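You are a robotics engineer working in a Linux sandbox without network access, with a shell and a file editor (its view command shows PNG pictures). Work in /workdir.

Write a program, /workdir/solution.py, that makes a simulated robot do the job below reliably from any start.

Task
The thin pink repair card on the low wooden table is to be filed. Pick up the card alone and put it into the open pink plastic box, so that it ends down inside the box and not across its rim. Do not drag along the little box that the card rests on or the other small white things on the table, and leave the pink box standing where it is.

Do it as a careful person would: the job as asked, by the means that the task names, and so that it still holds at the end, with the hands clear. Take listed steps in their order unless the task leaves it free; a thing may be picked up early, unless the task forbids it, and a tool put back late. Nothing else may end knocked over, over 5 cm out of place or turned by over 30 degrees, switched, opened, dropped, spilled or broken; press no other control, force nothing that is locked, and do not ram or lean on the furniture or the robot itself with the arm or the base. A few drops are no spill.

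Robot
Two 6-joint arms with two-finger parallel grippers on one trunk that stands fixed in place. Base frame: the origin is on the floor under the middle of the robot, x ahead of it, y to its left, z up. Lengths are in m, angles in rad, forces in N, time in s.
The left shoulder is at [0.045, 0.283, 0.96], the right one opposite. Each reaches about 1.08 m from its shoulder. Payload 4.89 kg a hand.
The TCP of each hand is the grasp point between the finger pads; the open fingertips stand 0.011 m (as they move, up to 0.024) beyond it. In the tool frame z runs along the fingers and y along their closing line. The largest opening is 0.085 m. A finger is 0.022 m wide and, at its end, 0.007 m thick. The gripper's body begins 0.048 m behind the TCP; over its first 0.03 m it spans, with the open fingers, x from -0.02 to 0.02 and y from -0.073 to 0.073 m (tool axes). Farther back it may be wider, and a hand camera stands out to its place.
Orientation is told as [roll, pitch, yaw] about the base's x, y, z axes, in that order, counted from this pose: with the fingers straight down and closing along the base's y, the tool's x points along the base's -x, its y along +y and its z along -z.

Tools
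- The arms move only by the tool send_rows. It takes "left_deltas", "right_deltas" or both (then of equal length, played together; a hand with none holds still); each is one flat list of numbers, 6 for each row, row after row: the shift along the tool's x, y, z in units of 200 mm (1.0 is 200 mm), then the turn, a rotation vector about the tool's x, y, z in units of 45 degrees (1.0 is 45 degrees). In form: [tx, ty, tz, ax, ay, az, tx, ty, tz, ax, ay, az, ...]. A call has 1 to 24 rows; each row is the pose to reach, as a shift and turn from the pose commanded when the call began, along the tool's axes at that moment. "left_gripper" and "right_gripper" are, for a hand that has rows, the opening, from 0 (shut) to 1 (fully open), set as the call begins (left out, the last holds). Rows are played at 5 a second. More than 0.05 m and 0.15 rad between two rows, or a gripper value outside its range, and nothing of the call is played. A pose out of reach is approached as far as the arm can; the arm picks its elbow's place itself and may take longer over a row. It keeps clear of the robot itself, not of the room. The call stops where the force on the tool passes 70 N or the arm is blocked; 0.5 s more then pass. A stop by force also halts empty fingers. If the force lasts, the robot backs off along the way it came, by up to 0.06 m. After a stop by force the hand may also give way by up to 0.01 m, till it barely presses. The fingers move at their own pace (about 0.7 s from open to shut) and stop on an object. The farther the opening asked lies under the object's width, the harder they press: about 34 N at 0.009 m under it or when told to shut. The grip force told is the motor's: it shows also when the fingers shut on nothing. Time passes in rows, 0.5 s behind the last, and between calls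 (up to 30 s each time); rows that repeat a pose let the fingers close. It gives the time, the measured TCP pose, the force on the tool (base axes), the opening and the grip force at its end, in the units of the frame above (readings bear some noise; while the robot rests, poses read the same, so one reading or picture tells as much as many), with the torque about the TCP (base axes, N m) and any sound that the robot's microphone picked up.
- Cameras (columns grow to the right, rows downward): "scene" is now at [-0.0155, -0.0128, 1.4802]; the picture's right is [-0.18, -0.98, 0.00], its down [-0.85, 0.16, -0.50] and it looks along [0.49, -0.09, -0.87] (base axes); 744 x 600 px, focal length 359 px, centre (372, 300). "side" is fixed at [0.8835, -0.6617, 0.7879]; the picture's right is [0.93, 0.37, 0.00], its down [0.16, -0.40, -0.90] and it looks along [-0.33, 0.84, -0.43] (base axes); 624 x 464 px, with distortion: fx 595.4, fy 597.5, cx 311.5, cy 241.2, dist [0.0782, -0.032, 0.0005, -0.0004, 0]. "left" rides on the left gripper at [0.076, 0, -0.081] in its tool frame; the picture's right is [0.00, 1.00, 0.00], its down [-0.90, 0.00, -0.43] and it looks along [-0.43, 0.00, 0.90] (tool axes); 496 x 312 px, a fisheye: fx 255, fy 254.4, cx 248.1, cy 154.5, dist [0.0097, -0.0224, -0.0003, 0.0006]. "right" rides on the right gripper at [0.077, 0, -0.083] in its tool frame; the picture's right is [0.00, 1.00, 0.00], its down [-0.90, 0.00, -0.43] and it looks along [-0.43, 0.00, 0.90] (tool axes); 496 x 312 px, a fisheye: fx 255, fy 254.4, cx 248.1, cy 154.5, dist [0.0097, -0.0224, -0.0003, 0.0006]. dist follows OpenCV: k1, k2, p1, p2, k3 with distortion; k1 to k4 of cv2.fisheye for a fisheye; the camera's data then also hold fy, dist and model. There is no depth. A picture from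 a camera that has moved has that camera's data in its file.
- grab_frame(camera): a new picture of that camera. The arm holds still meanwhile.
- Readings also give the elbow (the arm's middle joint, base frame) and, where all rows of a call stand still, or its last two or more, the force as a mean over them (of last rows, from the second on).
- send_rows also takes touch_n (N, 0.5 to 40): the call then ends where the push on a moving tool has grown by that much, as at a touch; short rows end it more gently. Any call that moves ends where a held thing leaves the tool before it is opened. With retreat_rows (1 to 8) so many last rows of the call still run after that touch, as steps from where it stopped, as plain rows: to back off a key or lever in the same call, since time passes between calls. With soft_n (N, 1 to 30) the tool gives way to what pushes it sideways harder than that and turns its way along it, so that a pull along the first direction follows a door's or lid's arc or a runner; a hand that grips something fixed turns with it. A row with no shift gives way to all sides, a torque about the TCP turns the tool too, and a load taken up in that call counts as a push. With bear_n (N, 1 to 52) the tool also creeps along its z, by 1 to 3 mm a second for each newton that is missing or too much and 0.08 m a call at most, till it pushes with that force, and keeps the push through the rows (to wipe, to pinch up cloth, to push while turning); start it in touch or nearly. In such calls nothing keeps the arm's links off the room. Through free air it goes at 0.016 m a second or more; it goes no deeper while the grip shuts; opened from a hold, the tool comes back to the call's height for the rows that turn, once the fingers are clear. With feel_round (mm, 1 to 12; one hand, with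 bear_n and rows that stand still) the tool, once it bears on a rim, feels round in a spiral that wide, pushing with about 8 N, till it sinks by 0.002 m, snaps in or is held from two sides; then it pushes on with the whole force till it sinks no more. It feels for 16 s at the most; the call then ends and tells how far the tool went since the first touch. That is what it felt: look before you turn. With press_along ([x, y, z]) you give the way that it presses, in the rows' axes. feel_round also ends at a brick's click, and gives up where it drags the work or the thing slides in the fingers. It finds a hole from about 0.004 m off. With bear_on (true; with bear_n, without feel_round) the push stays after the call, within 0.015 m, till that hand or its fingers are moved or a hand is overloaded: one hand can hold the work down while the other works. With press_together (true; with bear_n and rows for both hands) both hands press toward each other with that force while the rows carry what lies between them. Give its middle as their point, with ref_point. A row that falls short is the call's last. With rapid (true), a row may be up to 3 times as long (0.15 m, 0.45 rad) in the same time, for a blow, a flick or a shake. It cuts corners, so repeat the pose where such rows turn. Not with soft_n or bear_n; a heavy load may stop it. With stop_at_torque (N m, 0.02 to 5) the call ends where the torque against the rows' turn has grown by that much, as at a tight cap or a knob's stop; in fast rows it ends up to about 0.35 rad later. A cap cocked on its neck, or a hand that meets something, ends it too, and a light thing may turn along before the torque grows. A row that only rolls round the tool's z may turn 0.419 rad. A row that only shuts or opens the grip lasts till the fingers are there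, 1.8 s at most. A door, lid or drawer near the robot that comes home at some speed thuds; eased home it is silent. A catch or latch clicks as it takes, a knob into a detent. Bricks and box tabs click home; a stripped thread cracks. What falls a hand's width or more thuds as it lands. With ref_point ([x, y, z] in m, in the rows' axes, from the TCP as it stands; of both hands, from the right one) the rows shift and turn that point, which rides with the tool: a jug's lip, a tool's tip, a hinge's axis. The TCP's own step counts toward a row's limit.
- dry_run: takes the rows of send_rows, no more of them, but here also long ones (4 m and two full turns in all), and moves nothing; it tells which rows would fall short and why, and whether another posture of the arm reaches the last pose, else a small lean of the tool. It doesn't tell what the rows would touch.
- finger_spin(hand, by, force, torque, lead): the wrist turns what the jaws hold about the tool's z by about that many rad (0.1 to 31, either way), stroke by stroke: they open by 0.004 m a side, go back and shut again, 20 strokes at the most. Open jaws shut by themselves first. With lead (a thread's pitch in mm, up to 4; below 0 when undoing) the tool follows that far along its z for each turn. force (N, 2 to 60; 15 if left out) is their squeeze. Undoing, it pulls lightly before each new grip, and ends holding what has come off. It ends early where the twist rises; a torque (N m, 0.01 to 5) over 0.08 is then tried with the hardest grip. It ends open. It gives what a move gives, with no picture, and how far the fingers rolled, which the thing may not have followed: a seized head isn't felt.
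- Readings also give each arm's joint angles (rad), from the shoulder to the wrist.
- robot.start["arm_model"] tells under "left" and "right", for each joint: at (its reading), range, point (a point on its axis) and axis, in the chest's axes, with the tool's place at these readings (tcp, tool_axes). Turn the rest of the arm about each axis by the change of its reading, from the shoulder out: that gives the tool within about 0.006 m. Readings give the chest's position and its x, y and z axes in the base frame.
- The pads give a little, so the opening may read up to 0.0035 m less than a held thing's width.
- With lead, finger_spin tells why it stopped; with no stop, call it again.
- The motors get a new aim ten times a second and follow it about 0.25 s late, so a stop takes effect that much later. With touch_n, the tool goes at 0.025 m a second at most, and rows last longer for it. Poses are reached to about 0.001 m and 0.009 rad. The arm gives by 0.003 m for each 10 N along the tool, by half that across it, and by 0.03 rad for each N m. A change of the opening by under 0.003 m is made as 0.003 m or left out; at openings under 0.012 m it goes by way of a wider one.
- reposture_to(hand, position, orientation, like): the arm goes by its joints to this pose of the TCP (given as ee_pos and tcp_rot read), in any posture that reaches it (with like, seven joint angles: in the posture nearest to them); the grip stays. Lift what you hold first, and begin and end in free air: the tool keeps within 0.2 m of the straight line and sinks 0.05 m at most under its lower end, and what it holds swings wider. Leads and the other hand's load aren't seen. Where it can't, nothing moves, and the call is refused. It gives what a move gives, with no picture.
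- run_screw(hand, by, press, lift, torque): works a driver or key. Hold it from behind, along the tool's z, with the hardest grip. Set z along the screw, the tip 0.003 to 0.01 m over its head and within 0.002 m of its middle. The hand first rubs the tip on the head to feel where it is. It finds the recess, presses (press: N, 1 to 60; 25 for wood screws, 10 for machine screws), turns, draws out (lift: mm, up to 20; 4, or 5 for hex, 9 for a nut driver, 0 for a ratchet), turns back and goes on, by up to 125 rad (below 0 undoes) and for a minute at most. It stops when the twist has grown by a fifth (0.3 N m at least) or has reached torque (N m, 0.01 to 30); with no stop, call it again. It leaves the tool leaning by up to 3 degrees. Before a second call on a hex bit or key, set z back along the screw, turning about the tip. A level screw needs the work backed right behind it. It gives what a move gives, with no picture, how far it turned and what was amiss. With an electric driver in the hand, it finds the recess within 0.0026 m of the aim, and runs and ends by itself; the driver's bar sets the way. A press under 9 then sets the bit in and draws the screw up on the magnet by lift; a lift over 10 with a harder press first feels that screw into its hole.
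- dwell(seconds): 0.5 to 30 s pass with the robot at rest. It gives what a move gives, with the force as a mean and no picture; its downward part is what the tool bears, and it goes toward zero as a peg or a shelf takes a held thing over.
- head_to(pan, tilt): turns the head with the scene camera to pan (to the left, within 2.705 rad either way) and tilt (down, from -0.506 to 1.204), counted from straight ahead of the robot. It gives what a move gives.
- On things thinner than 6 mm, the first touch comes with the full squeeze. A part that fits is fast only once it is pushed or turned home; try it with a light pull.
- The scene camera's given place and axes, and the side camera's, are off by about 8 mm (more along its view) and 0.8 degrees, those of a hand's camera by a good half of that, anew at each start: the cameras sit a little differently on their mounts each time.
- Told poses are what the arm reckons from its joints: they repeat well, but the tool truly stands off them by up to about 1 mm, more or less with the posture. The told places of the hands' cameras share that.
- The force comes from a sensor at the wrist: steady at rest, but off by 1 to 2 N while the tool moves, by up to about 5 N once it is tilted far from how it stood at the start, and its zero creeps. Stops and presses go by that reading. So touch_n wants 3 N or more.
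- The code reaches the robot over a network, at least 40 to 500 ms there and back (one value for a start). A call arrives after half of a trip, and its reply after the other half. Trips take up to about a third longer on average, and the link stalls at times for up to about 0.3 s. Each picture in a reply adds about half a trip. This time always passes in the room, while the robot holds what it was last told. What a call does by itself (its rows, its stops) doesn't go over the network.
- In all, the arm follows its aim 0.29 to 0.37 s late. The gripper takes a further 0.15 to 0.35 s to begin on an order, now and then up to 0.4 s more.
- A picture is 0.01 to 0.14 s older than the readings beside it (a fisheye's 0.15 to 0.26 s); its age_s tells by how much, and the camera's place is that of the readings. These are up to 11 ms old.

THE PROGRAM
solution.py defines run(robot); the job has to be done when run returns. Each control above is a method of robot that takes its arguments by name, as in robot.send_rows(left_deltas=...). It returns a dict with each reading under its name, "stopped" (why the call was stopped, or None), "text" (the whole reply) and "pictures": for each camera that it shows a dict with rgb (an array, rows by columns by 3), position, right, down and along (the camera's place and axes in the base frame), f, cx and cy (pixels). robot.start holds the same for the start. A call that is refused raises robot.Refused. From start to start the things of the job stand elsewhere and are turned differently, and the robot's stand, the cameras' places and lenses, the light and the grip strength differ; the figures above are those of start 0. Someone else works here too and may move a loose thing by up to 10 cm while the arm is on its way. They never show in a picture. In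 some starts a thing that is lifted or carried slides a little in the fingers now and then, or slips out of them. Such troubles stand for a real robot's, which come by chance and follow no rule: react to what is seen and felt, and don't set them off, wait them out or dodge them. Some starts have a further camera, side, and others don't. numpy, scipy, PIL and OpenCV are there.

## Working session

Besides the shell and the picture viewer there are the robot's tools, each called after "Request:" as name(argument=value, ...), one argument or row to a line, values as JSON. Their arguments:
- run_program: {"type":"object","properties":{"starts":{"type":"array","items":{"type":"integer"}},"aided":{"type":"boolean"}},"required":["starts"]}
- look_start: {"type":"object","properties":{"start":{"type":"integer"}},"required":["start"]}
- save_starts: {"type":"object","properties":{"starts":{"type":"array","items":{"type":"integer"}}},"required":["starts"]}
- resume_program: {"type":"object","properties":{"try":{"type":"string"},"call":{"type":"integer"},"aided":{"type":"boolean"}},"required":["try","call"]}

Start 0 reads:
clock: 0.0
left_ee_pos: [0.5091, 0.2342, 0.6479]
left_tcp_rot: [0.0, 0.0, 0.0]
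left_wrist_force: [0.0, 0.0, 0.0]
left_wrist_torque: [0.0, 0.0, 0.0]
left_grip_width: 0.0853
left_finger_force: 0.0
left_joint angles: [0.112, 0.742, 0.0, 2.194, 2.936, 1.571, 0.112]
left_elbow: [0.3441, 0.3809, 1.2741]
right_ee_pos: [0.556, -0.2697, 0.5825]
right_tcp_rot: [0.0, 0.0, 0.0]
right_wrist_force: [0.0, 0.0, 0.0]
right_wrist_torque: [0.0, 0.0, 0.0]
right_grip_width: 0.0853
right_finger_force: 0.1
right_joint angles: [0.033, 0.935, 0.0, 2.056, 2.991, 1.571, 0.033]
right_elbow: [0.4021, -0.4022, 1.2121]
chest position: [0.0001, -0.0001, 0.96]
chest axes: [[1.0, 0.0, 0.0], [0.0, 1.0, 0.0], [0.0, 0.0, 1.0]]
head pan, tilt: [-0.18, 1.051]
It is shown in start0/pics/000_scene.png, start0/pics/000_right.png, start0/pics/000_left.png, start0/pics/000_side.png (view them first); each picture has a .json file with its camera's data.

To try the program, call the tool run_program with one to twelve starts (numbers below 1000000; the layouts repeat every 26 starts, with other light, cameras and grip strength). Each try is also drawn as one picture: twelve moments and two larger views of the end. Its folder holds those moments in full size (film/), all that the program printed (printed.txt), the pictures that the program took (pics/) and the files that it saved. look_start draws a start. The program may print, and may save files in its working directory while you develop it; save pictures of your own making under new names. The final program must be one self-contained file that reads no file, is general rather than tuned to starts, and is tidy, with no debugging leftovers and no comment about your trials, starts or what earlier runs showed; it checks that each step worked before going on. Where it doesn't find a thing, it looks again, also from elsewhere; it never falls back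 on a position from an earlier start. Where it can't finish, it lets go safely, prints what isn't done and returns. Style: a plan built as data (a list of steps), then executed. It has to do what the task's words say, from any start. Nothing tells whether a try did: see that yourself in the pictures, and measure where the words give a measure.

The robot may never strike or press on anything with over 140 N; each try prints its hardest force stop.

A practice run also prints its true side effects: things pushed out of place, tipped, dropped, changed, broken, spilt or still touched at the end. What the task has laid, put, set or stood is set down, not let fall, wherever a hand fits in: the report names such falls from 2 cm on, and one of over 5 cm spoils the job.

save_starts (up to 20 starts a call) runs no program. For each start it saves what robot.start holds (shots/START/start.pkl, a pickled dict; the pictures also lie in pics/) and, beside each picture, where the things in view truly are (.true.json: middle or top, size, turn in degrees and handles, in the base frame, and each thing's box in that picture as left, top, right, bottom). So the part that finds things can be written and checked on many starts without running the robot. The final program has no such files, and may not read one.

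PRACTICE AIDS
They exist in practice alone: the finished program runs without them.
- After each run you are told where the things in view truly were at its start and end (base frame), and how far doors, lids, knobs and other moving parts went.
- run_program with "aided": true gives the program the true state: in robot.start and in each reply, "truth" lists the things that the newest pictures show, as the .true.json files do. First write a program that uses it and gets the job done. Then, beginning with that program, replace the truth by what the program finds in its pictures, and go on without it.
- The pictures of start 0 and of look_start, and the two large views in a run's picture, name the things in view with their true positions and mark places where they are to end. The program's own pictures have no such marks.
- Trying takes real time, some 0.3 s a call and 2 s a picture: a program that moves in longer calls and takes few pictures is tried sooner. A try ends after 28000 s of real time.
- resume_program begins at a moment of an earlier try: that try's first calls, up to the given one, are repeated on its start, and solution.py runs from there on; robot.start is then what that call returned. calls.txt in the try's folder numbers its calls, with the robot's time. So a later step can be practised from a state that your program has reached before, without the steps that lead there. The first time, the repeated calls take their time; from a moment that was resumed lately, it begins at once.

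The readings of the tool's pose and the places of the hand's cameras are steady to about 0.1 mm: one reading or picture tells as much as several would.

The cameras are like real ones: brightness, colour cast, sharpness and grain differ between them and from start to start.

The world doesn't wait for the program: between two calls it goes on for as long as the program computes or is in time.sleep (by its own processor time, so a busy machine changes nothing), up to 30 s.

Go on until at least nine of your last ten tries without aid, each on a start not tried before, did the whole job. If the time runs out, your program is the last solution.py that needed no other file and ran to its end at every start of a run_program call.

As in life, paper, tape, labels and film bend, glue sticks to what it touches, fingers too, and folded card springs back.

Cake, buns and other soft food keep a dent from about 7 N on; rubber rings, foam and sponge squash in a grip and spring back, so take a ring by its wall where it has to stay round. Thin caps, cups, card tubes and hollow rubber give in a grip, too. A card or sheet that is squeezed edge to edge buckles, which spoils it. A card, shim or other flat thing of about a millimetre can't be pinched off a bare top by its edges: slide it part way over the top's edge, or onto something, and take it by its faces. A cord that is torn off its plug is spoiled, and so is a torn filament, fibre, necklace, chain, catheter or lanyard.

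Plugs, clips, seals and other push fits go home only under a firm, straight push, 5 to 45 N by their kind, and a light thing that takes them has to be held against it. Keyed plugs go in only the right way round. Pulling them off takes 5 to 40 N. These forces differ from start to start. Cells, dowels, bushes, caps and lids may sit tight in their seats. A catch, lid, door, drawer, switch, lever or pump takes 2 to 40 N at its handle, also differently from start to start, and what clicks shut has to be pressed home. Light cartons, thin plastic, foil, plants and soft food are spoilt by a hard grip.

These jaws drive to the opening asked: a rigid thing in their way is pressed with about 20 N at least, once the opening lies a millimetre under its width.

```bash
cd /workdir; ls -laR . | head -50; for f in start0/pics/*.json; do echo $f; cat $f; echo; done; nproc; python3 -c "import cv2, numpy, scipy; print(cv2.__version__, numpy.__version__, scipy.__version__)"
```

```text
.:
total 16
drwxr-xr-x  4 agent agent 4096 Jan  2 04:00 .
drwxr-xr-x 22 root  root  4096 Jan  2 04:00 ..
drwxr-xr-x  2 agent agent 4096 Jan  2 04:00 pics
drwxr-xr-x  3 agent agent 4096 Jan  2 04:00 start0

./pics:
total 8
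drwxr-xr-x 2 agent agent 4096 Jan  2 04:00 .
drwxr-xr-x 4 agent agent 4096 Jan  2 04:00 ..

./start0:
total 12
drwxr-xr-x 3 agent agent 4096 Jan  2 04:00 .
drwxr-xr-x 4 agent agent 4096 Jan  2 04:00 ..
drwxr-xr-x 2 agent agent 4096 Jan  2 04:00 pics

./start0/pics:
total 1520
drwxr-xr-x 2 agent agent   4096 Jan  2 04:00 .
drwxr-xr-x 3 agent agent   4096 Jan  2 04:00 ..
-rw-r--r-- 1 agent agent    273 Jan  1  1970 000_left.json
-rw-r--r-- 1 agent agent 238678 Jan  1  1970 000_left.png
-rw-r--r-- 1 agent agent    270 Jan  1  1970 000_right.json
-rw-r--r-- 1 agent agent 267316 Jan  1  1970 000_right.png
-rw-r--r-- 1 agent agent    201 Jan  1  1970 000_scene.json
-rw-r--r-- 1 agent agent 553665 Jan  1  1970 000_scene.png
-rw-r--r-- 1 agent agent    276 Jan  1  1970 000_side.json
-rw-r--r-- 1 agent agent 459908 Jan  1  1970 000_side.png
start0/pics/000_left.json
{"position": [0.4337, 0.2352, 0.7275], "right": [0.0005, 1.0, -0.0008], "down": [0.9021, -0.0002, 0.4315], "along": [0.4315, -0.001, -0.9021], "f": 255.0, "cx": 248.1, "cy": 154.5, "fy": 254.4, "dist": [0.0097, -0.0224, -0.0003, 0.0006], "model": "fisheye", "age_s": 0.191}
start0/pics/000_right.json
{"position": [0.4791, -0.269, 0.6645], "right": [0.0004, 1.0, -0.0008], "down": [0.9024, 0.0, 0.4309], "along": [0.4309, -0.0009, -0.9024], "f": 255.0, "cx": 248.1, "cy": 154.5, "fy": 254.4, "dist": [0.0097, -0.0224, -0.0003, 0.0006], "model": "fisheye", "age_s": 0.197}
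start0/pics/000_scene.json
{"position": [-0.0155, -0.0128, 1.4802], "right": [-0.1788, -0.9839, 0.0], "down": [-0.8538, 0.1551, -0.4969], "along": [0.4889, -0.0888, -0.8678], "f": 359.1, "cx": 372.0, "cy": 300.0, "age_s": 0.038}
start0/pics/000_side.json
{"position": [0.8835, -0.6617, 0.7879], "right": [0.9309, 0.3652, 0.0], "down": [0.1575, -0.4014, -0.9022], "along": [-0.3295, 0.8399, -0.4312], "f": 595.4, "cx": 311.5, "cy": 241.2, "fy": 597.5, "dist": [0.0782, -0.032, 0.0005, -0.0004, 0], "model": "radial", "age_s": 0.031}
2
4.12.0 2.3.5 1.16.1
```

View /workdir/start0/pics/000_scene.png

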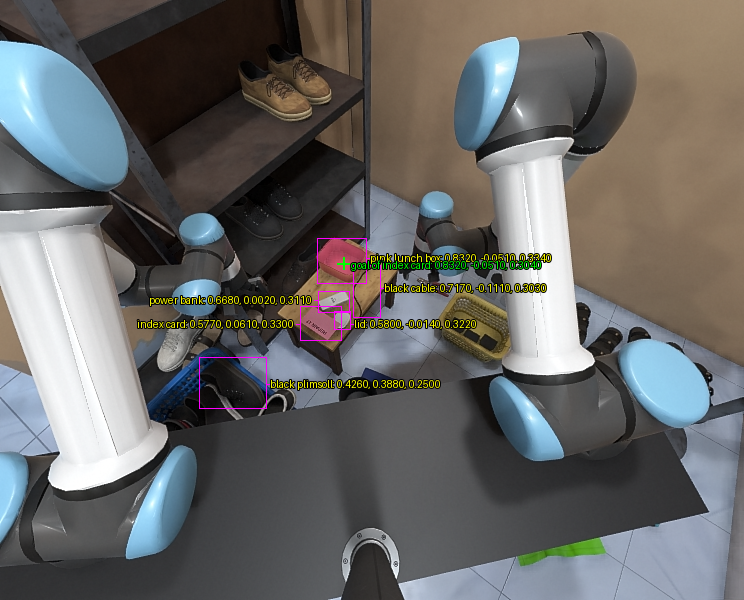

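View /workdir/start0/pics/000_right.png

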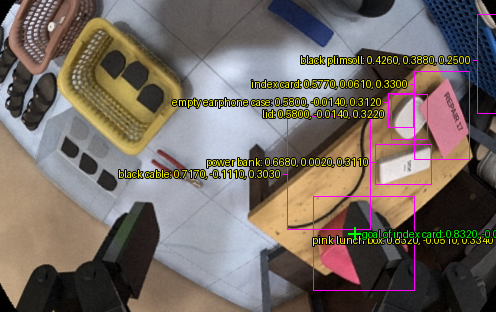

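View /workdir/start0/pics/000_left.png

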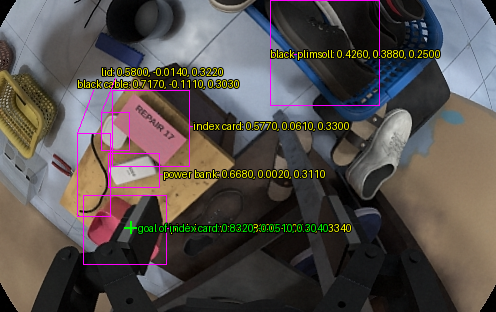

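View /workdir/start0/pics/000_side.png

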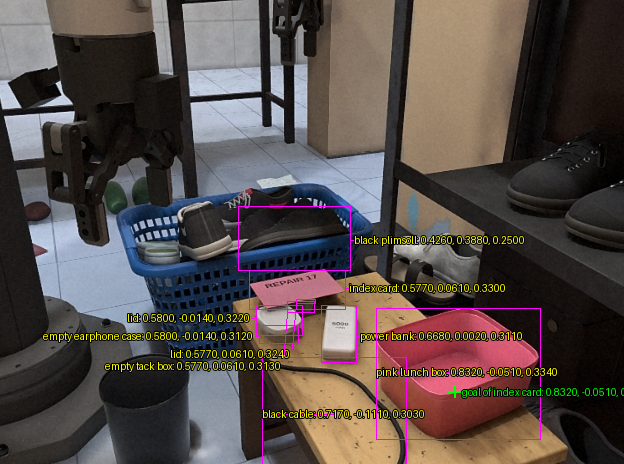

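Request:
save_starts(
  starts=[0,1,2,3,4,5,6,7,8,9,10,11,12,13,14,15],
)

```text
shots/0: start.pkl, pics/000_scene.true.json, pics/000_right.true.json, pics/000_left.true.json, pics/000_side.true.json
shots/1: start.pkl, pics/000_scene.true.json, pics/000_right.true.json, pics/000_left.true.json, pics/000_side.true.json
shots/2: start.pkl, pics/000_scene.true.json, pics/000_right.true.json, pics/000_left.true.json, pics/000_side.true.json
shots/3: start.pkl, pics/000_scene.true.json, pics/000_right.true.json, pics/000_left.true.json, pics/000_side.true.json
shots/4: start.pkl, pics/000_scene.true.json, pics/000_right.true.json, pics/000_left.true.json, pics/000_side.true.json
shots/5: start.pkl, pics/000_scene.true.json, pics/000_right.true.json, pics/000_left.true.json, pics/000_side.true.json
shots/6: start.pkl, pics/000_scene.true.json, pics/000_right.true.json, pics/000_left.true.json, pics/000_side.true.json
shots/7: start.pkl, pics/000_scene.true.json, pics/000_right.true.json, pics/000_left.true.json, pics/000_side.true.json
shots/8: start.pkl, pics/000_scene.true.json, pics/000_right.true.json, pics/000_left.true.json, pics/000_side.true.json
shots/9: start.pkl, pics/000_scene.true.json, pics/000_right.true.json, pics/000_left.true.json, pics/000_side.true.json
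shots/10: start.pkl, pics/000_scene.true.json, pics/000_right.true.json, pics/000_left.true.json, pics/000_side.true.json
shots/11: start.pkl, pics/000_scene.true.json, pics/000_right.true.json, pics/000_left.true.json, pics/000_side.true.json
shots/12: start.pkl, pics/000_scene.true.json, pics/000_right.true.json, pics/000_left.true.json, pics/000_side.true.json
shots/13: start.pkl, pics/000_scene.true.json, pics/000_right.true.json, pics/000_left.true.json, pics/000_side.true.json
shots/14: start.pkl, pics/000_scene.true.json, pics/000_right.true.json, pics/000_left.true.json, pics/000_side.true.json
shots/15: start.pkl, pics/000_scene.true.json, pics/000_right.true.json, pics/000_left.true.json, pics/000_side.true.json
```

```bash
cd /workdir; ls shots/0 shots/0/pics; cat shots/0/pics/000_scene.true.json; echo; cat shots/0/pics/000_side.true.json; python3 -c "
import pickle
d=pickle.load(open('shots/0/start.pkl','rb'))
for k,v in d.items():
    if k=='pictures':
        for c,p in v.items(): print(c,{a:(b if a!='rgb' else b.shape) for a,b in p.items()})
    else: print(k,repr(v))
"
```

```text
shots/0:
pics
start.pkl

shots/0/pics:
000_left.json
000_left.png
000_left.true.json
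000_right.json
000_right.png
000_right.true.json
000_scene.json
000_scene.png
000_scene.true.json
000_side.json
000_side.png
000_side.true.json
{"time_s": 0.0, "things": [{"name": "index card", "centre": [0.577, 0.061, 0.33], "size": [0.127, 0.076, 0.002], "yaw": 45.0, "tilt": 0, "foot_top_z": [0.329, 0.331], "box": [300, 306, 341, 340]}, {"name": "pink box", "top": [0.832, -0.051, 0.304], "size": [0.109, 0.088], "yaw": 50.0}, {"name": "black cable", "centre": [0.717, -0.111, 0.303], "corners": [[0.591, -0.083, 0.303], [0.591, -0.083, 0.303], [0.802, -0.199, 0.303], [0.801, -0.17, 0.303]], "top_z": 0.303, "box": [353, 265, 380, 317]}, {"name": "lid", "centre": [0.58, -0.014, 0.322], "size": [0.07, 0.056, 0.01], "yaw": 145.0, "tilt": 0, "foot_top_z": [0.317, 0.327], "box": [334, 311, 350, 329]}, {"name": "lid", "centre": [0.577, 0.061, 0.324], "size": [0.06, 0.05, 0.01], "yaw": 15.0, "tilt": 0, "foot_top_z": [0.319, 0.329]}, {"name": "empty earphone case", "centre": [0.58, -0.014, 0.312], "size": [0.06, 0.048, 0.023], "yaw": 145.0, "tilt": 0, "foot_top_z": [0.3, 0.323]}, {"name": "empty tack box", "centre": [0.577, 0.061, 0.313], "size": [0.05, 0.042, 0.025], "yaw": 15.0, "tilt": 0, "foot_top_z": [0.3, 0.325]}, {"name": "power bank", "centre": [0.668, 0.002, 0.311], "size": [0.045, 0.11, 0.022], "yaw": 17.0, "tilt": 0, "foot_top_z": [0.3, 0.322], "box": [318, 291, 349, 312]}, {"name": "black plimsoll", "centre": [0.426, 0.388, 0.25], "size": [0.244, 0.092, 0.089], "yaw": -136.0, "tilt": 67, "foot_top_z": [0.187, 0.313], "box": [199, 357, 266, 408]}, {"name": "pink lunch box", "centre": [0.832, -0.051, 0.334], "size": [0.165, 0.132, 0.067], "yaw": 50.0, "tilt": 0, "foot_top_z": [0.3, 0.367], "box": [317, 238, 366, 283]}]}
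{"time_s": 0.0, "things": [{"name": "index card", "centre": [0.577, 0.061, 0.33], "size": [0.127, 0.076, 0.002], "yaw": 45.0, "tilt": 0, "foot_top_z": [0.329, 0.331], "box": [249, 270, 345, 309]}, {"name": "pink box", "top": [0.832, -0.051, 0.304], "size": [0.109, 0.088], "yaw": 50.0}, {"name": "black cable", "centre": [0.717, -0.111, 0.303], "corners": [[0.591, -0.083, 0.303], [0.591, -0.083, 0.303], [0.802, -0.199, 0.303], [0.801, -0.17, 0.303]], "top_z": 0.303, "box": [262, 357, 406, 471]}, {"name": "lid", "centre": [0.58, -0.014, 0.322], "size": [0.07, 0.056, 0.01], "yaw": 145.0, "tilt": 0, "foot_top_z": [0.317, 0.327], "box": [256, 305, 302, 335]}, {"name": "lid", "centre": [0.577, 0.061, 0.324], "size": [0.06, 0.05, 0.01], "yaw": 15.0, "tilt": 0, "foot_top_z": [0.319, 0.329], "box": [296, 299, 315, 303]}, {"name": "empty earphone case", "centre": [0.58, -0.014, 0.312], "size": [0.06, 0.048, 0.023], "yaw": 145.0, "tilt": 0, "foot_top_z": [0.3, 0.323], "box": [259, 325, 298, 343]}, {"name": "empty tack box", "centre": [0.577, 0.061, 0.313], "size": [0.05, 0.042, 0.025], "yaw": 15.0, "tilt": 0, "foot_top_z": [0.3, 0.325], "box": [287, 301, 314, 312]}, {"name": "power bank", "centre": [0.668, 0.002, 0.311], "size": [0.045, 0.11, 0.022], "yaw": 17.0, "tilt": 0, "foot_top_z": [0.3, 0.322], "box": [321, 305, 356, 362]}, {"name": "black plimsoll", "centre": [0.426, 0.388, 0.25], "size": [0.244, 0.092, 0.089], "yaw": -136.0, "tilt": 67, "foot_top_z": [0.187, 0.313], "box": [238, 206, 350, 270]}, {"name": "pink lunch box", "centre": [0.832, -0.051, 0.334], "size": [0.165, 0.132, 0.067], "yaw": 50.0, "tilt": 0, "foot_top_z": [0.3, 0.367], "box": [376, 308, 540, 439]}]}stopped None
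text 'clock: 0.0\nleft_ee_pos: [0.5091, 0.2342, 0.6479]\nleft_tcp_rot: [0.0, 0.0, 0.0]\nleft_wrist_force: [0.0, 0.0, 0.0]\nleft_wrist_torque: [0.0, 0.0, 0.0]\nleft_grip_width: 0.0853\nleft_finger_force: 0.0\nleft_joint angles: [0.112, 0.742, 0.0, 2.194, 2.936, 1.571, 0.112]\nleft_elbow: [0.3441, 0.3809, 1.2741]\nright_ee_pos: [0.556, -0.2697, 0.5825]\nright_tcp_rot: [0.0, 0.0, 0.0]\nright_wrist_force: [0.0, 0.0, 0.0]\nright_wrist_torque: [0.0, 0.0, 0.0]\nright_grip_width: 0.0853\nright_finger_force: 0.1\nright_joint angles: [0.033, 0.935, 0.0, 2.056, 2.991, 1.571, 0.033]\nright_elbow: [0.4021, -0.4022, 1.2121]\nchest position: [0.0001, -0.0001, 0.96]\nchest axes: [[1.0, 0.0, 0.0], [0.0, 1.0, 0.0], [0.0, 0.0, 1.0]]\nhead pan, tilt: [-0.18, 1.051]'
clock 0.0
left_ee_pos [0.5091, 0.2342, 0.6479]
left_tcp_rot [0.0, 0.0, 0.0]
left_wrist_force [0.0, 0.0, 0.0]
left_wrist_torque [0.0, 0.0, 0.0]
left_grip_width 0.0853
left_finger_force 0.0
left_joint angles [0.112, 0.742, 0.0, 2.194, 2.936, 1.571, 0.112]
left_elbow [0.3441, 0.3809, 1.2741]
right_ee_pos [0.556, -0.2697, 0.5825]
right_tcp_rot [0.0, 0.0, 0.0]
right_wrist_force [0.0, 0.0, 0.0]
right_wrist_torque [0.0, 0.0, 0.0]
right_grip_width 0.0853
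right_finger_force 0.1
right_joint angles [0.033, 0.935, 0.0, 2.056, 2.991, 1.571, 0.033]
right_elbow [0.4021, -0.4022, 1.2121]
chest position [0.0001, -0.0001, 0.96]
chest axes [[1.0, 0.0, 0.0], [0.0, 1.0, 0.0], [0.0, 0.0, 1.0]]
head pan, tilt [-0.18, 1.051]
scene {'position': array([-0.0155, -0.0128,  1.4802]), 'right': array([-0.1788, -0.9839,  0.    ]), 'down': array([-0.8538,  0.1551, -0.4969]), 'along': array([ 0.4889, -0.0888, -0.8678]), 'f': 359.1, 'cx': 372.0, 'cy': 300.0, 'age_s': 0.038, 'rgb': (600, 744, 3)}
right {'position': array([ 0.4791, -0.269 ,  0.6645]), 'right': array([ 4.e-04,  1.e+00, -8.e-04]), 'down': array([0.9024, 0.    , 0.4309]), 'along': array([ 4.309e-01, -9.000e-04, -9.024e-01]), 'f': 255.0, 'cx': 248.1, 'cy': 154.5, 'fy': 254.4, 'dist': array([ 0.0097, -0.0224, -0.0003,  0.0006]), 'model': 'fisheye', 'age_s': 0.197, 'rgb': (312, 496, 3)}
left {'position': array([0.4337, 0.2352, 0.7275]), 'right': array([ 5.e-04,  1.e+00, -8.e-04]), 'down': array([ 9.021e-01, -2.000e-04,  4.315e-01]), 'along': array([ 0.4315, -0.001 , -0.9021]), 'f': 255.0, 'cx': 248.1, 'cy': 154.5, 'fy': 254.4, 'dist': array([ 0.0097, -0.0224, -0.0003,  0.0006]), 'model': 'fisheye', 'age_s': 0.191, 'rgb': (312, 496, 3)}
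side {'position': array([ 0.8835, -0.6617,  0.7879]), 'right': array([0.9309, 0.3652, 0.    ]), 'down': array([ 0.1575, -0.4014, -0.9022]), 'along': array([-0.3295,  0.8399, -0.4312]), 'f': 595.4, 'cx': 311.5, 'cy': 241.2, 'fy': 597.5, 'dist': array([ 0.0782, -0.032 ,  0.0005, -0.0004,  0.    ]), 'model': 'radial', 'age_s': 0.031, 'rgb': (464, 624, 3)}
arm_model {'left': {'at': [0.1124, 0.74089, 0.0, 2.19458, 2.93617, 1.5708, 0.11257], 'range': [[-2.96706, 2.96706], [-1.65806, 1.95477], [0.0, 0.0], [0.03491, 2.86234], [-1.15192, 4.76475], [-2.96706, 2.96706], [-3.05433, 3.05433]], 'point': [[0.06, 0.42, 0.0], [0.0445, 0.2829, 0.0], [0.0445, 0.2829, 0.0], [0.3443, 0.3808, 0.3136], [0.424, 0.3718, -0.0701], [0.4097, 0.2457, -0.0701], [0.5091, 0.2344, -0.1701]], 'axis': [[0.0, 0.0, -1.0], [0.1122, 0.9937, 0.0], [0.0, 0.0, 0.0], [0.1122, 0.9937, 0.0], [-0.1122, -0.9937, 0.0], [0.9937, -0.1122, 0.0006], [-0.0006, 0.0001, 1.0]], 'slides': [False, False, False, False, False, False, False], 'tcp': [0.5092, 0.2344, -0.3121], 'tool_axes': [[-1.0, -0.0001, -0.0006], [-0.0001, 1.0, -0.0001], [0.0006, -0.0001, -1.0]]}, 'right': {'at': [0.03264, 0.93602, 0.0, 2.05582, 2.99184, 1.57062, 0.03264], 'range': [[-2.96706, 2.96706], [-1.65806, 1.95477], [0.0, 0.0], [0.03491, 2.86234], [-1.15192, 4.76475], [-2.96706, 2.96706], [-3.05433, 3.05433]], 'point': [[0.06, -0.42, 0.0], [0.0555, -0.2821, 0.0], [0.0555, -0.2821, 0.0], [0.4018, -0.4018, 0.2521], [0.4603, -0.3999, -0.1356], [0.4561, -0.273, -0.1356], [0.5561, -0.2697, -0.2355]], 'axis': [[0.0, 0.0, 1.0], [-0.0327, 0.9995, 0.0], [0.0, 0.0, 0.0], [-0.0327, 0.9995, 0.0], [0.0327, -0.9995, 0.0], [-0.9995, -0.0327, -0.0001], [0.0001, 0.0001, -1.0]], 'slides': [False, False, False, False, False, False, False], 'tcp': [0.5561, -0.2697, -0.3776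], 'tool_axes': [[-1.0, 0.0, -0.0001], [0.0, 1.0, 0.0001], [0.0001, 0.0001, -1.0]]}}
```

```bash
cd /workdir; cat > summ.py <<'E'
import pickle,json,glob,sys,numpy as np
def truth(s):
    T={}
    for f in glob.glob(f'shots/{s}/pics/*.true.json'):
        for t in json.load(open(f))['things']:
            n=t['name']
            if n=='lid': n='lid%.2f_%.2f'%tuple(t['centre'][:2])
            T.setdefault(n,t)
    return T
if __name__=='__main__':
  for s in sorted(int(x.split('/')[1]) for x in glob.glob('shots/*')):
    d=pickle.load(open(f'shots/{s}/start.pkl','rb'))
    print('==',s,list(d['pictures']),d['left_ee_pos'],d['left_tcp_rot'],d['right_ee_pos'],d['right_tcp_rot'],d['chest position'],d['head pan, tilt'])
    for n,t in truth(s).items():
        if 'plimsoll' in n: continue
        print('   ',n,t.get('centre',t.get('top')),t.get('size'),t.get('yaw'),t.get('tilt'),t.get('foot_top_z'))
E
python3 summ.py
```

```text
== 0 ['scene', 'right', 'left', 'side'] [0.5091, 0.2342, 0.6479] [0.0, 0.0, 0.0] [0.556, -0.2697, 0.5825] [0.0, 0.0, 0.0] [0.0001, -0.0001, 0.96] [-0.18, 1.051]
    index card [0.577, 0.061, 0.33] [0.127, 0.076, 0.002] 45.0 0 [0.329, 0.331]
    pink box [0.832, -0.051, 0.304] [0.109, 0.088] 50.0 None None
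    black cable [0.717, -0.111, 0.303] None None None None
    lid0.58_-0.01 [0.58, -0.014, 0.322] [0.07, 0.056, 0.01] 145.0 0 [0.317, 0.327]
    lid0.58_0.06 [0.577, 0.061, 0.324] [0.06, 0.05, 0.01] 15.0 0 [0.319, 0.329]
    empty earphone case [0.58, -0.014, 0.312] [0.06, 0.048, 0.023] 145.0 0 [0.3, 0.323]
    empty tack box [0.577, 0.061, 0.313] [0.05, 0.042, 0.025] 15.0 0 [0.3, 0.325]
    power bank [0.668, 0.002, 0.311] [0.045, 0.11, 0.022] 17.0 0 [0.3, 0.322]
    pink lunch box [0.832, -0.051, 0.334] [0.165, 0.132, 0.067] 50.0 0 [0.3, 0.367]
== 1 ['scene', 'right', 'left', 'side'] [0.6051, 0.1804, 0.6105] [0.0, 0.0, 0.0] [0.6783, -0.3936, 0.6237] [0.0, 0.0, -0.002] [0.0, -0.0001, 0.9599] [-0.028, 1.086]
    index card [0.612, 0.026, 0.33] [0.127, 0.076, 0.002] 45.0 0 [0.329, 0.331]
    pink box [0.882, -0.101, 0.304] [0.109, 0.088] -41.0 None None
    lid0.61_0.03 [0.612, 0.026, 0.324] [0.06, 0.05, 0.01] 15.0 0 [0.319, 0.329]
    empty tack box [0.612, 0.026, 0.313] [0.05, 0.042, 0.025] 15.0 0 [0.3, 0.325]
    lid0.61_-0.05 [0.615, -0.049, 0.322] [0.07, 0.056, 0.01] 145.0 0 [0.317, 0.327]
    empty earphone case [0.615, -0.049, 0.312] [0.06, 0.048, 0.023] 145.0 0 [0.3, 0.323]
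    power bank [0.703, -0.033, 0.311] [0.045, 0.11, 0.022] 17.0 0 [0.3, 0.322]
    black work shoe [0.99, 0.212, 0.519] [0.269, 0.101, 0.098] -137.0 0 [0.47, 0.568]
    black cable [0.752, -0.146, 0.303] None None None None
== 2 ['scene', 'right', 'left', 'side'] [0.4946, 0.2636, 0.6271] [0.0, 0.0, 0.002] [0.7313, -0.2759, 0.6173] [0.0, -0.002, 0.0] [-0.0, 0.0, 0.96] [-0.346, 1.028]
    index card [0.577, 0.061, 0.33] [0.127, 0.076, 0.002] 45.0 0 [0.329, 0.331]
    pink box [0.873, -0.074, 0.304] [0.109, 0.088] 129.0 None None
    black cable [0.717, -0.111, 0.303] None None None None
    pink lunch box [0.873, -0.074, 0.334] [0.165, 0.132, 0.067] 129.0 0 [0.3, 0.367]
    empty tack box [0.577, 0.061, 0.313] [0.05, 0.042, 0.025] 15.0 0 [0.3, 0.325]
    power bank [0.668, 0.002, 0.311] [0.045, 0.11, 0.022] 17.0 0 [0.3, 0.322]
    lid0.58_-0.01 [0.58, -0.014, 0.322] [0.07, 0.056, 0.01] 145.0 0 [0.317, 0.327]
    grey running shoe [0.269, 0.281, 0.287] [0.264, 0.099, 0.096] 130.0 25 [0.186, 0.388]
    empty earphone case [0.58, -0.014, 0.312] [0.06, 0.048, 0.023] 145.0 0 [0.3, 0.323]
== 3 ['scene', 'right', 'left', 'side'] [0.695, 0.233, 0.6708] [0.0, 0.0, 0.0] [0.5311, -0.3021, 0.6255] [0.0, 0.0, 0.0] [0.0, -0.0002, 0.9599] [0.367, 0.958]
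    index card [0.648, 0.061, 0.33] [0.127, 0.076, 0.002] 45.0 0 [0.329, 0.331]
    pink box [0.926, -0.098, 0.304] [0.109, 0.088] 139.0 None None
    black work shoe [1.026, 0.247, 0.519] [0.269, 0.101, 0.098] -137.0 0 [0.47, 0.568]
    lid0.65_0.06 [0.648, 0.061, 0.324] [0.06, 0.05, 0.01] 15.0 0 [0.319, 0.329]
    empty tack box [0.648, 0.061, 0.313] [0.05, 0.042, 0.025] 15.0 0 [0.3, 0.325]
    lid0.65_-0.01 [0.651, -0.014, 0.322] [0.07, 0.056, 0.01] 145.0 0 [0.317, 0.327]
    power bank [0.739, 0.002, 0.311] [0.045, 0.11, 0.022] 17.0 0 [0.3, 0.322]
    empty earphone case [0.651, -0.014, 0.312] [0.06, 0.048, 0.023] 145.0 0 [0.3, 0.323]
== 4 ['scene', 'right', 'left', 'side'] [0.5155, 0.3709, 0.6182] [0.0, 0.0, 0.0] [0.6936, -0.2569, 0.6529] [0.0, -0.002, 0.002] [-0.0001, 0.0002, 0.96] [-0.007, 1.124]
    index card [0.612, 0.167, 0.33] [0.127, 0.076, 0.002] 45.0 0 [0.329, 0.331]
    pink box [0.907, 0.026, 0.304] [0.109, 0.088] 46.0 None None
    lid0.61_0.17 [0.612, 0.167, 0.324] [0.06, 0.05, 0.01] 15.0 0 [0.319, 0.329]
    empty tack box [0.612, 0.167, 0.313] [0.05, 0.042, 0.025] 15.0 0 [0.3, 0.325]
    grey running shoe [0.304, 0.387, 0.287] [0.264, 0.099, 0.096] 130.0 25 [0.186, 0.388]
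    lid0.61_0.09 [0.615, 0.092, 0.322] [0.07, 0.056, 0.01] 145.0 0 [0.317, 0.327]
    empty earphone case [0.615, 0.092, 0.312] [0.06, 0.048, 0.023] 145.0 0 [0.3, 0.323]
    black cable [0.752, -0.005, 0.303] None None None None
    power bank [0.703, 0.108, 0.311] [0.045, 0.11, 0.022] 17.0 0 [0.3, 0.322]
== 5 ['scene', 'right', 'left', 'side'] [0.5931, 0.2578, 0.6681] [0.0, 0.0, 0.0] [0.6619, -0.3132, 0.6285] [0.0, 0.0, 0.0] [0.0001, 0.0, 0.9599] [0.094, 0.817]
    index card [0.648, 0.061, 0.33] [0.127, 0.076, 0.002] 45.0 0 [0.329, 0.331]
    pink box [0.936, -0.078, 0.304] [0.109, 0.088] -41.0 None None
    lid0.65_0.06 [0.648, 0.061, 0.324] [0.06, 0.05, 0.01] 15.0 0 [0.319, 0.329]
    black cable [0.788, -0.111, 0.303] None None None None
    empty tack box [0.648, 0.061, 0.313] [0.05, 0.042, 0.025] 15.0 0 [0.3, 0.325]
    lid0.65_-0.01 [0.651, -0.014, 0.322] [0.07, 0.056, 0.01] 145.0 0 [0.317, 0.327]
    empty earphone case [0.651, -0.014, 0.312] [0.06, 0.048, 0.023] 145.0 0 [0.3, 0.323]
== 6 ['scene', 'right', 'left', 'side'] [0.5068, 0.24, 0.6705] [0.0, -0.002, 0.0] [0.6274, -0.2406, 0.6054] [0.002, 0.0, -0.003] [0.0001, 0.0, 0.9601] [0.054, 1.161]
    index card [0.612, 0.096, 0.33] [0.127, 0.076, 0.002] 45.0 0 [0.329, 0.331]
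    pink box [0.882, -0.048, 0.304] [0.109, 0.088] 143.0 None None
    black cable [0.752, -0.075, 0.303] None None None None
    lid0.61_0.02 [0.615, 0.021, 0.322] [0.07, 0.056, 0.01] 145.0 0 [0.317, 0.327]
    lid0.61_0.10 [0.612, 0.096, 0.324] [0.06, 0.05, 0.01] 15.0 0 [0.319, 0.329]
    empty earphone case [0.615, 0.021, 0.312] [0.06, 0.048, 0.023] 145.0 0 [0.3, 0.323]
    empty tack box [0.612, 0.096, 0.313] [0.05, 0.042, 0.025] 15.0 0 [0.3, 0.325]
    power bank [0.703, 0.038, 0.311] [0.045, 0.11, 0.022] 17.0 0 [0.3, 0.322]
    pink lunch box [0.882, -0.048, 0.334] [0.165, 0.132, 0.067] 143.0 0 [0.3, 0.367]
== 7 ['scene', 'right', 'left', 'side'] [0.5794, 0.3273, 0.6517] [0.0, 0.0, 0.0] [0.6841, -0.2915, 0.605] [0.0, 0.0, 0.0] [0.0001, 0.0, 0.96] [0.461, 1.126]
    index card [0.612, 0.096, 0.33] [0.127, 0.076, 0.002] 45.0 0 [0.329, 0.331]
    pink box [0.913, -0.056, 0.304] [0.109, 0.088] -137.0 None None
    black cable [0.752, -0.075, 0.303] None None None None
    lid0.61_0.10 [0.612, 0.096, 0.324] [0.06, 0.05, 0.01] 15.0 0 [0.319, 0.329]
    empty tack box [0.612, 0.096, 0.313] [0.05, 0.042, 0.025] 15.0 0 [0.3, 0.325]
    lid0.61_0.02 [0.615, 0.021, 0.322] [0.07, 0.056, 0.01] 145.0 0 [0.317, 0.327]
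    pink lunch box [0.913, -0.056, 0.334] [0.165, 0.132, 0.067] -137.0 0 [0.3, 0.367]
    black work shoe [0.99, 0.282, 0.519] [0.269, 0.101, 0.098] -137.0 0 [0.47, 0.568]
    empty earphone case [0.615, 0.021, 0.312] [0.06, 0.048, 0.023] 145.0 0 [0.3, 0.323]
    power bank [0.703, 0.038, 0.311] [0.045, 0.11, 0.022] 17.0 0 [0.3, 0.322]
== 8 ['scene', 'right', 'left', 'side'] [0.5241, 0.199, 0.6649] [0.0, 0.0, 0.002] [0.6165, -0.2448, 0.6602] [0.0, 0.0, 0.0] [-0.0, 0.0001, 0.9601] [0.375, 0.983]
    index card [0.577, 0.061, 0.33] [0.127, 0.076, 0.002] 45.0 0 [0.329, 0.331]
    pink box [0.853, -0.067, 0.304] [0.109, 0.088] 45.0 None None
    lid0.58_0.06 [0.577, 0.061, 0.324] [0.06, 0.05, 0.01] 15.0 0 [0.319, 0.329]
    empty tack box [0.577, 0.061, 0.313] [0.05, 0.042, 0.025] 15.0 0 [0.3, 0.325]
    black cable [0.717, -0.111, 0.303] None None None None
    lid0.58_-0.01 [0.58, -0.014, 0.322] [0.07, 0.056, 0.01] 145.0 0 [0.317, 0.327]
    empty earphone case [0.58, -0.014, 0.312] [0.06, 0.048, 0.023] 145.0 0 [0.3, 0.323]
    power bank [0.668, 0.002, 0.311] [0.045, 0.11, 0.022] 17.0 0 [0.3, 0.322]
    pink lunch box [0.853, -0.067, 0.334] [0.165, 0.132, 0.067] 45.0 0 [0.3, 0.367]
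== 9 ['scene', 'right', 'left', 'side'] [0.5838, 0.1676, 0.6713] [0.0, -0.002, -0.002] [0.6591, -0.3291, 0.5829] [0.002, -0.002, 0.0] [0.0, -0.0001, 0.96] [-0.391, 0.995]
    index card [0.648, 0.061, 0.33] [0.127, 0.076, 0.002] 45.0 0 [0.329, 0.331]
    pink box [0.926, -0.103, 0.304] [0.109, 0.088] -46.0 None None
    lid0.65_0.06 [0.648, 0.061, 0.324] [0.06, 0.05, 0.01] 15.0 0 [0.319, 0.329]
    black cable [0.788, -0.111, 0.303] None None None None
    empty tack box [0.648, 0.061, 0.313] [0.05, 0.042, 0.025] 15.0 0 [0.3, 0.325]
    lid0.65_-0.01 [0.651, -0.014, 0.322] [0.07, 0.056, 0.01] 145.0 0 [0.317, 0.327]
    empty earphone case [0.651, -0.014, 0.312] [0.06, 0.048, 0.023] 145.0 0 [0.3, 0.323]
    power bank [0.739, 0.002, 0.311] [0.045, 0.11, 0.022] 17.0 0 [0.3, 0.322]
    pink lunch box [0.926, -0.103, 0.334] [0.165, 0.132, 0.067] -46.0 0 [0.3, 0.367]
== 10 ['scene', 'right', 'left', 'side'] [0.5656, 0.2435, 0.6457] [0.0, 0.0, -0.002] [0.5315, -0.2649, 0.6814] [0.0, 0.0, 0.0] [0.0001, 0.0001, 0.9602] [-0.068, 1.051]
    index card [0.612, 0.026, 0.33] [0.127, 0.076, 0.002] 45.0 0 [0.329, 0.331]
    pink box [0.886, -0.11, 0.304] [0.109, 0.088] -47.0 None None
    lid0.61_0.03 [0.612, 0.026, 0.324] [0.06, 0.05, 0.01] 15.0 0 [0.319, 0.329]
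    empty tack box [0.612, 0.026, 0.313] [0.05, 0.042, 0.025] 15.0 0 [0.3, 0.325]
    lid0.61_-0.05 [0.615, -0.049, 0.322] [0.07, 0.056, 0.01] 145.0 0 [0.317, 0.327]
    empty earphone case [0.615, -0.049, 0.312] [0.06, 0.048, 0.023] 145.0 0 [0.3, 0.323]
    black work shoe [0.99, 0.212, 0.519] [0.269, 0.101, 0.098] -137.0 0 [0.47, 0.568]
== 11 ['scene', 'right', 'left', 'side'] [0.482, 0.2867, 0.6509] [0.002, 0.0, 0.003] [0.7299, -0.2768, 0.6317] [0.0, 0.0, 0.0] [0.0, -0.0, 0.9599] [0.141, 0.894]
    index card [0.577, 0.132, 0.33] [0.127, 0.076, 0.002] 45.0 0 [0.329, 0.331]
    pink box [0.882, -0.027, 0.304] [0.109, 0.088] -128.0 None None
    lid0.58_0.13 [0.577, 0.132, 0.324] [0.06, 0.05, 0.01] 15.0 0 [0.319, 0.329]
    empty tack box [0.577, 0.132, 0.313] [0.05, 0.042, 0.025] 15.0 0 [0.3, 0.325]
    black cable [0.717, -0.04, 0.303] None None None None
    lid0.58_0.06 [0.58, 0.057, 0.322] [0.07, 0.056, 0.01] 145.0 0 [0.317, 0.327]
    empty earphone case [0.58, 0.057, 0.312] [0.06, 0.048, 0.023] 145.0 0 [0.3, 0.323]
    pink lunch box [0.882, -0.027, 0.334] [0.165, 0.132, 0.067] -128.0 0 [0.3, 0.367]
    grey running shoe [0.269, 0.352, 0.287] [0.264, 0.099, 0.096] 130.0 25 [0.186, 0.388]
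    power bank [0.668, 0.073, 0.311] [0.045, 0.11, 0.022] 17.0 0 [0.3, 0.322]
== 12 ['scene', 'right', 'left', 'side'] [0.558, 0.3151, 0.6148] [-0.001, 0.0, 0.0] [0.663, -0.1733, 0.6212] [0.0, 0.0, 0.0] [-0.0, -0.0001, 0.96] [0.408, 0.838]
    index card [0.577, 0.132, 0.33] [0.127, 0.076, 0.002] 45.0 0 [0.329, 0.331]
    pink box [0.852, -0.005, 0.304] [0.109, 0.088] -132.0 None None
    lid0.58_0.13 [0.577, 0.132, 0.324] [0.06, 0.05, 0.01] 15.0 0 [0.319, 0.329]
    black cable [0.717, -0.04, 0.303] None None None None
    empty tack box [0.577, 0.132, 0.313] [0.05, 0.042, 0.025] 15.0 0 [0.3, 0.325]
    lid0.58_0.06 [0.58, 0.057, 0.322] [0.07, 0.056, 0.01] 145.0 0 [0.317, 0.327]
    pink lunch box [0.852, -0.005, 0.334] [0.165, 0.132, 0.067] -132.0 0 [0.3, 0.367]
    power bank [0.668, 0.073, 0.311] [0.045, 0.11, 0.022] 17.0 0 [0.3, 0.322]
    empty earphone case [0.58, 0.057, 0.312] [0.06, 0.048, 0.023] 145.0 0 [0.3, 0.323]
    black work shoe [0.955, 0.318, 0.519] [0.269, 0.101, 0.098] -137.0 0 [0.47, 0.568]
== 13 ['scene', 'right', 'left', 'side'] [0.6574, 0.253, 0.6159] [0.0, 0.0, 0.0] [0.5779, -0.2075, 0.639] [0.0, 0.0, -0.002] [-0.0002, -0.0002, 0.9599] [0.358, 1.086]
    index card [0.612, 0.096, 0.33] [0.127, 0.076, 0.002] 45.0 0 [0.329, 0.331]
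    pink box [0.88, -0.009, 0.304] [0.109, 0.088] 134.0 None None
    empty tack box [0.612, 0.096, 0.313] [0.05, 0.042, 0.025] 15.0 0 [0.3, 0.325]
    black work shoe [0.99, 0.282, 0.519] [0.269, 0.101, 0.098] -137.0 0 [0.47, 0.568]
    lid0.61_0.02 [0.615, 0.021, 0.322] [0.07, 0.056, 0.01] 145.0 0 [0.317, 0.327]
    power bank [0.703, 0.038, 0.311] [0.045, 0.11, 0.022] 17.0 0 [0.3, 0.322]
    empty earphone case [0.615, 0.021, 0.312] [0.06, 0.048, 0.023] 145.0 0 [0.3, 0.323]
    black cable [0.752, -0.075, 0.303] None None None None
    navy running shoe [0.9, 0.482, 0.368] [0.264, 0.099, 0.096] 138.0 0 [0.32, 0.416]
== 14 ['scene', 'right', 'left', 'side'] [0.5515, 0.2393, 0.6747] [0.0, 0.0, 0.0] [0.6464, -0.3046, 0.6608] [0.0, 0.0, 0.0] [0.0001, -0.0001, 0.9601] [0.389, 0.85]
    index card [0.577, 0.061, 0.33] [0.127, 0.076, 0.002] 45.0 0 [0.329, 0.331]
    pink box [0.831, -0.06, 0.304] [0.109, 0.088] 135.0 None None
    lid0.58_0.06 [0.577, 0.061, 0.324] [0.06, 0.05, 0.01] 15.0 0 [0.319, 0.329]
    empty tack box [0.577, 0.061, 0.313] [0.05, 0.042, 0.025] 15.0 0 [0.3, 0.325]
    black cable [0.717, -0.111, 0.303] None None None None
    lid0.58_-0.01 [0.58, -0.014, 0.322] [0.07, 0.056, 0.01] 145.0 0 [0.317, 0.327]
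    black work shoe [0.955, 0.247, 0.519] [0.269, 0.101, 0.098] -137.0 0 [0.47, 0.568]
    empty earphone case [0.58, -0.014, 0.312] [0.06, 0.048, 0.023] 145.0 0 [0.3, 0.323]
    power bank [0.668, 0.002, 0.311] [0.045, 0.11, 0.022] 17.0 0 [0.3, 0.322]
== 15 ['scene', 'right', 'left', 'side'] [0.6341, 0.3445, 0.5841] [0.0, 0.0, 0.0] [0.6264, -0.2123, 0.6391] [-0.002, 0.0, 0.0] [-0.0001, -0.0, 0.9602] [-0.305, 1.162]
    index card [0.648, 0.061, 0.33] [0.127, 0.076, 0.002] 45.0 0 [0.329, 0.331]
    pink box [0.907, -0.064, 0.304] [0.109, 0.088] 141.0 None None
    lid0.65_-0.01 [0.651, -0.014, 0.322] [0.07, 0.056, 0.01] 145.0 0 [0.317, 0.327]
    lid0.65_0.06 [0.648, 0.061, 0.324] [0.06, 0.05, 0.01] 15.0 0 [0.319, 0.329]
    empty earphone case [0.651, -0.014, 0.312] [0.06, 0.048, 0.023] 145.0 0 [0.3, 0.323]
    black cable [0.788, -0.111, 0.303] None None None None
    navy running shoe [0.935, 0.447, 0.368] [0.264, 0.099, 0.096] 138.0 0 [0.32, 0.416]
    empty tack box [0.648, 0.061, 0.313] [0.05, 0.042, 0.025] 15.0 0 [0.3, 0.325]
    power bank [0.739, 0.002, 0.311] [0.045, 0.11, 0.022] 17.0 0 [0.3, 0.322]
    black work shoe [1.026, 0.247, 0.519] [0.269, 0.101, 0.098] -137.0 0 [0.47, 0.568]
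    grey running shoe [0.339, 0.281, 0.287] [0.264, 0.099, 0.096] 130.0 25 [0.186, 0.388]
    pink lunch box [0.907, -0.064, 0.334] [0.165, 0.132, 0.067] 141.0 0 [0.3, 0.367]
```

```bash
cd /workdir; cat > mont.py <<'E'
import pickle,sys,numpy as np,cv2
cam=sys.argv[1]; ss=[int(x) for x in sys.argv[3:]]; nc=int(sys.argv[2])
ims=[]
for s in ss:
    d=pickle.load(open(f'shots/{s}/start.pkl','rb'))
    im=d['pictures'][cam]['rgb'][:,:,::-1].copy()
    cv2.putText(im,str(s),(5,25),0,0.9,(0,255,0),2)
    ims.append(im)
while len(ims)%nc: ims.append(ims[0]*0)
cv2.imwrite('m_%s.png'%cam,np.vstack([np.hstack(ims[i:i+nc]) for i in range(0,len(ims),nc)]))
E
python3 mont.py side 3 0 1 2 3 4 5; python3 mont.py left 3 0 1 2 3 4 5 6 7 8 9 10 11;  python3 mont.py scene 3 1 2 3 4 5 7
```

```text
(no output)
```

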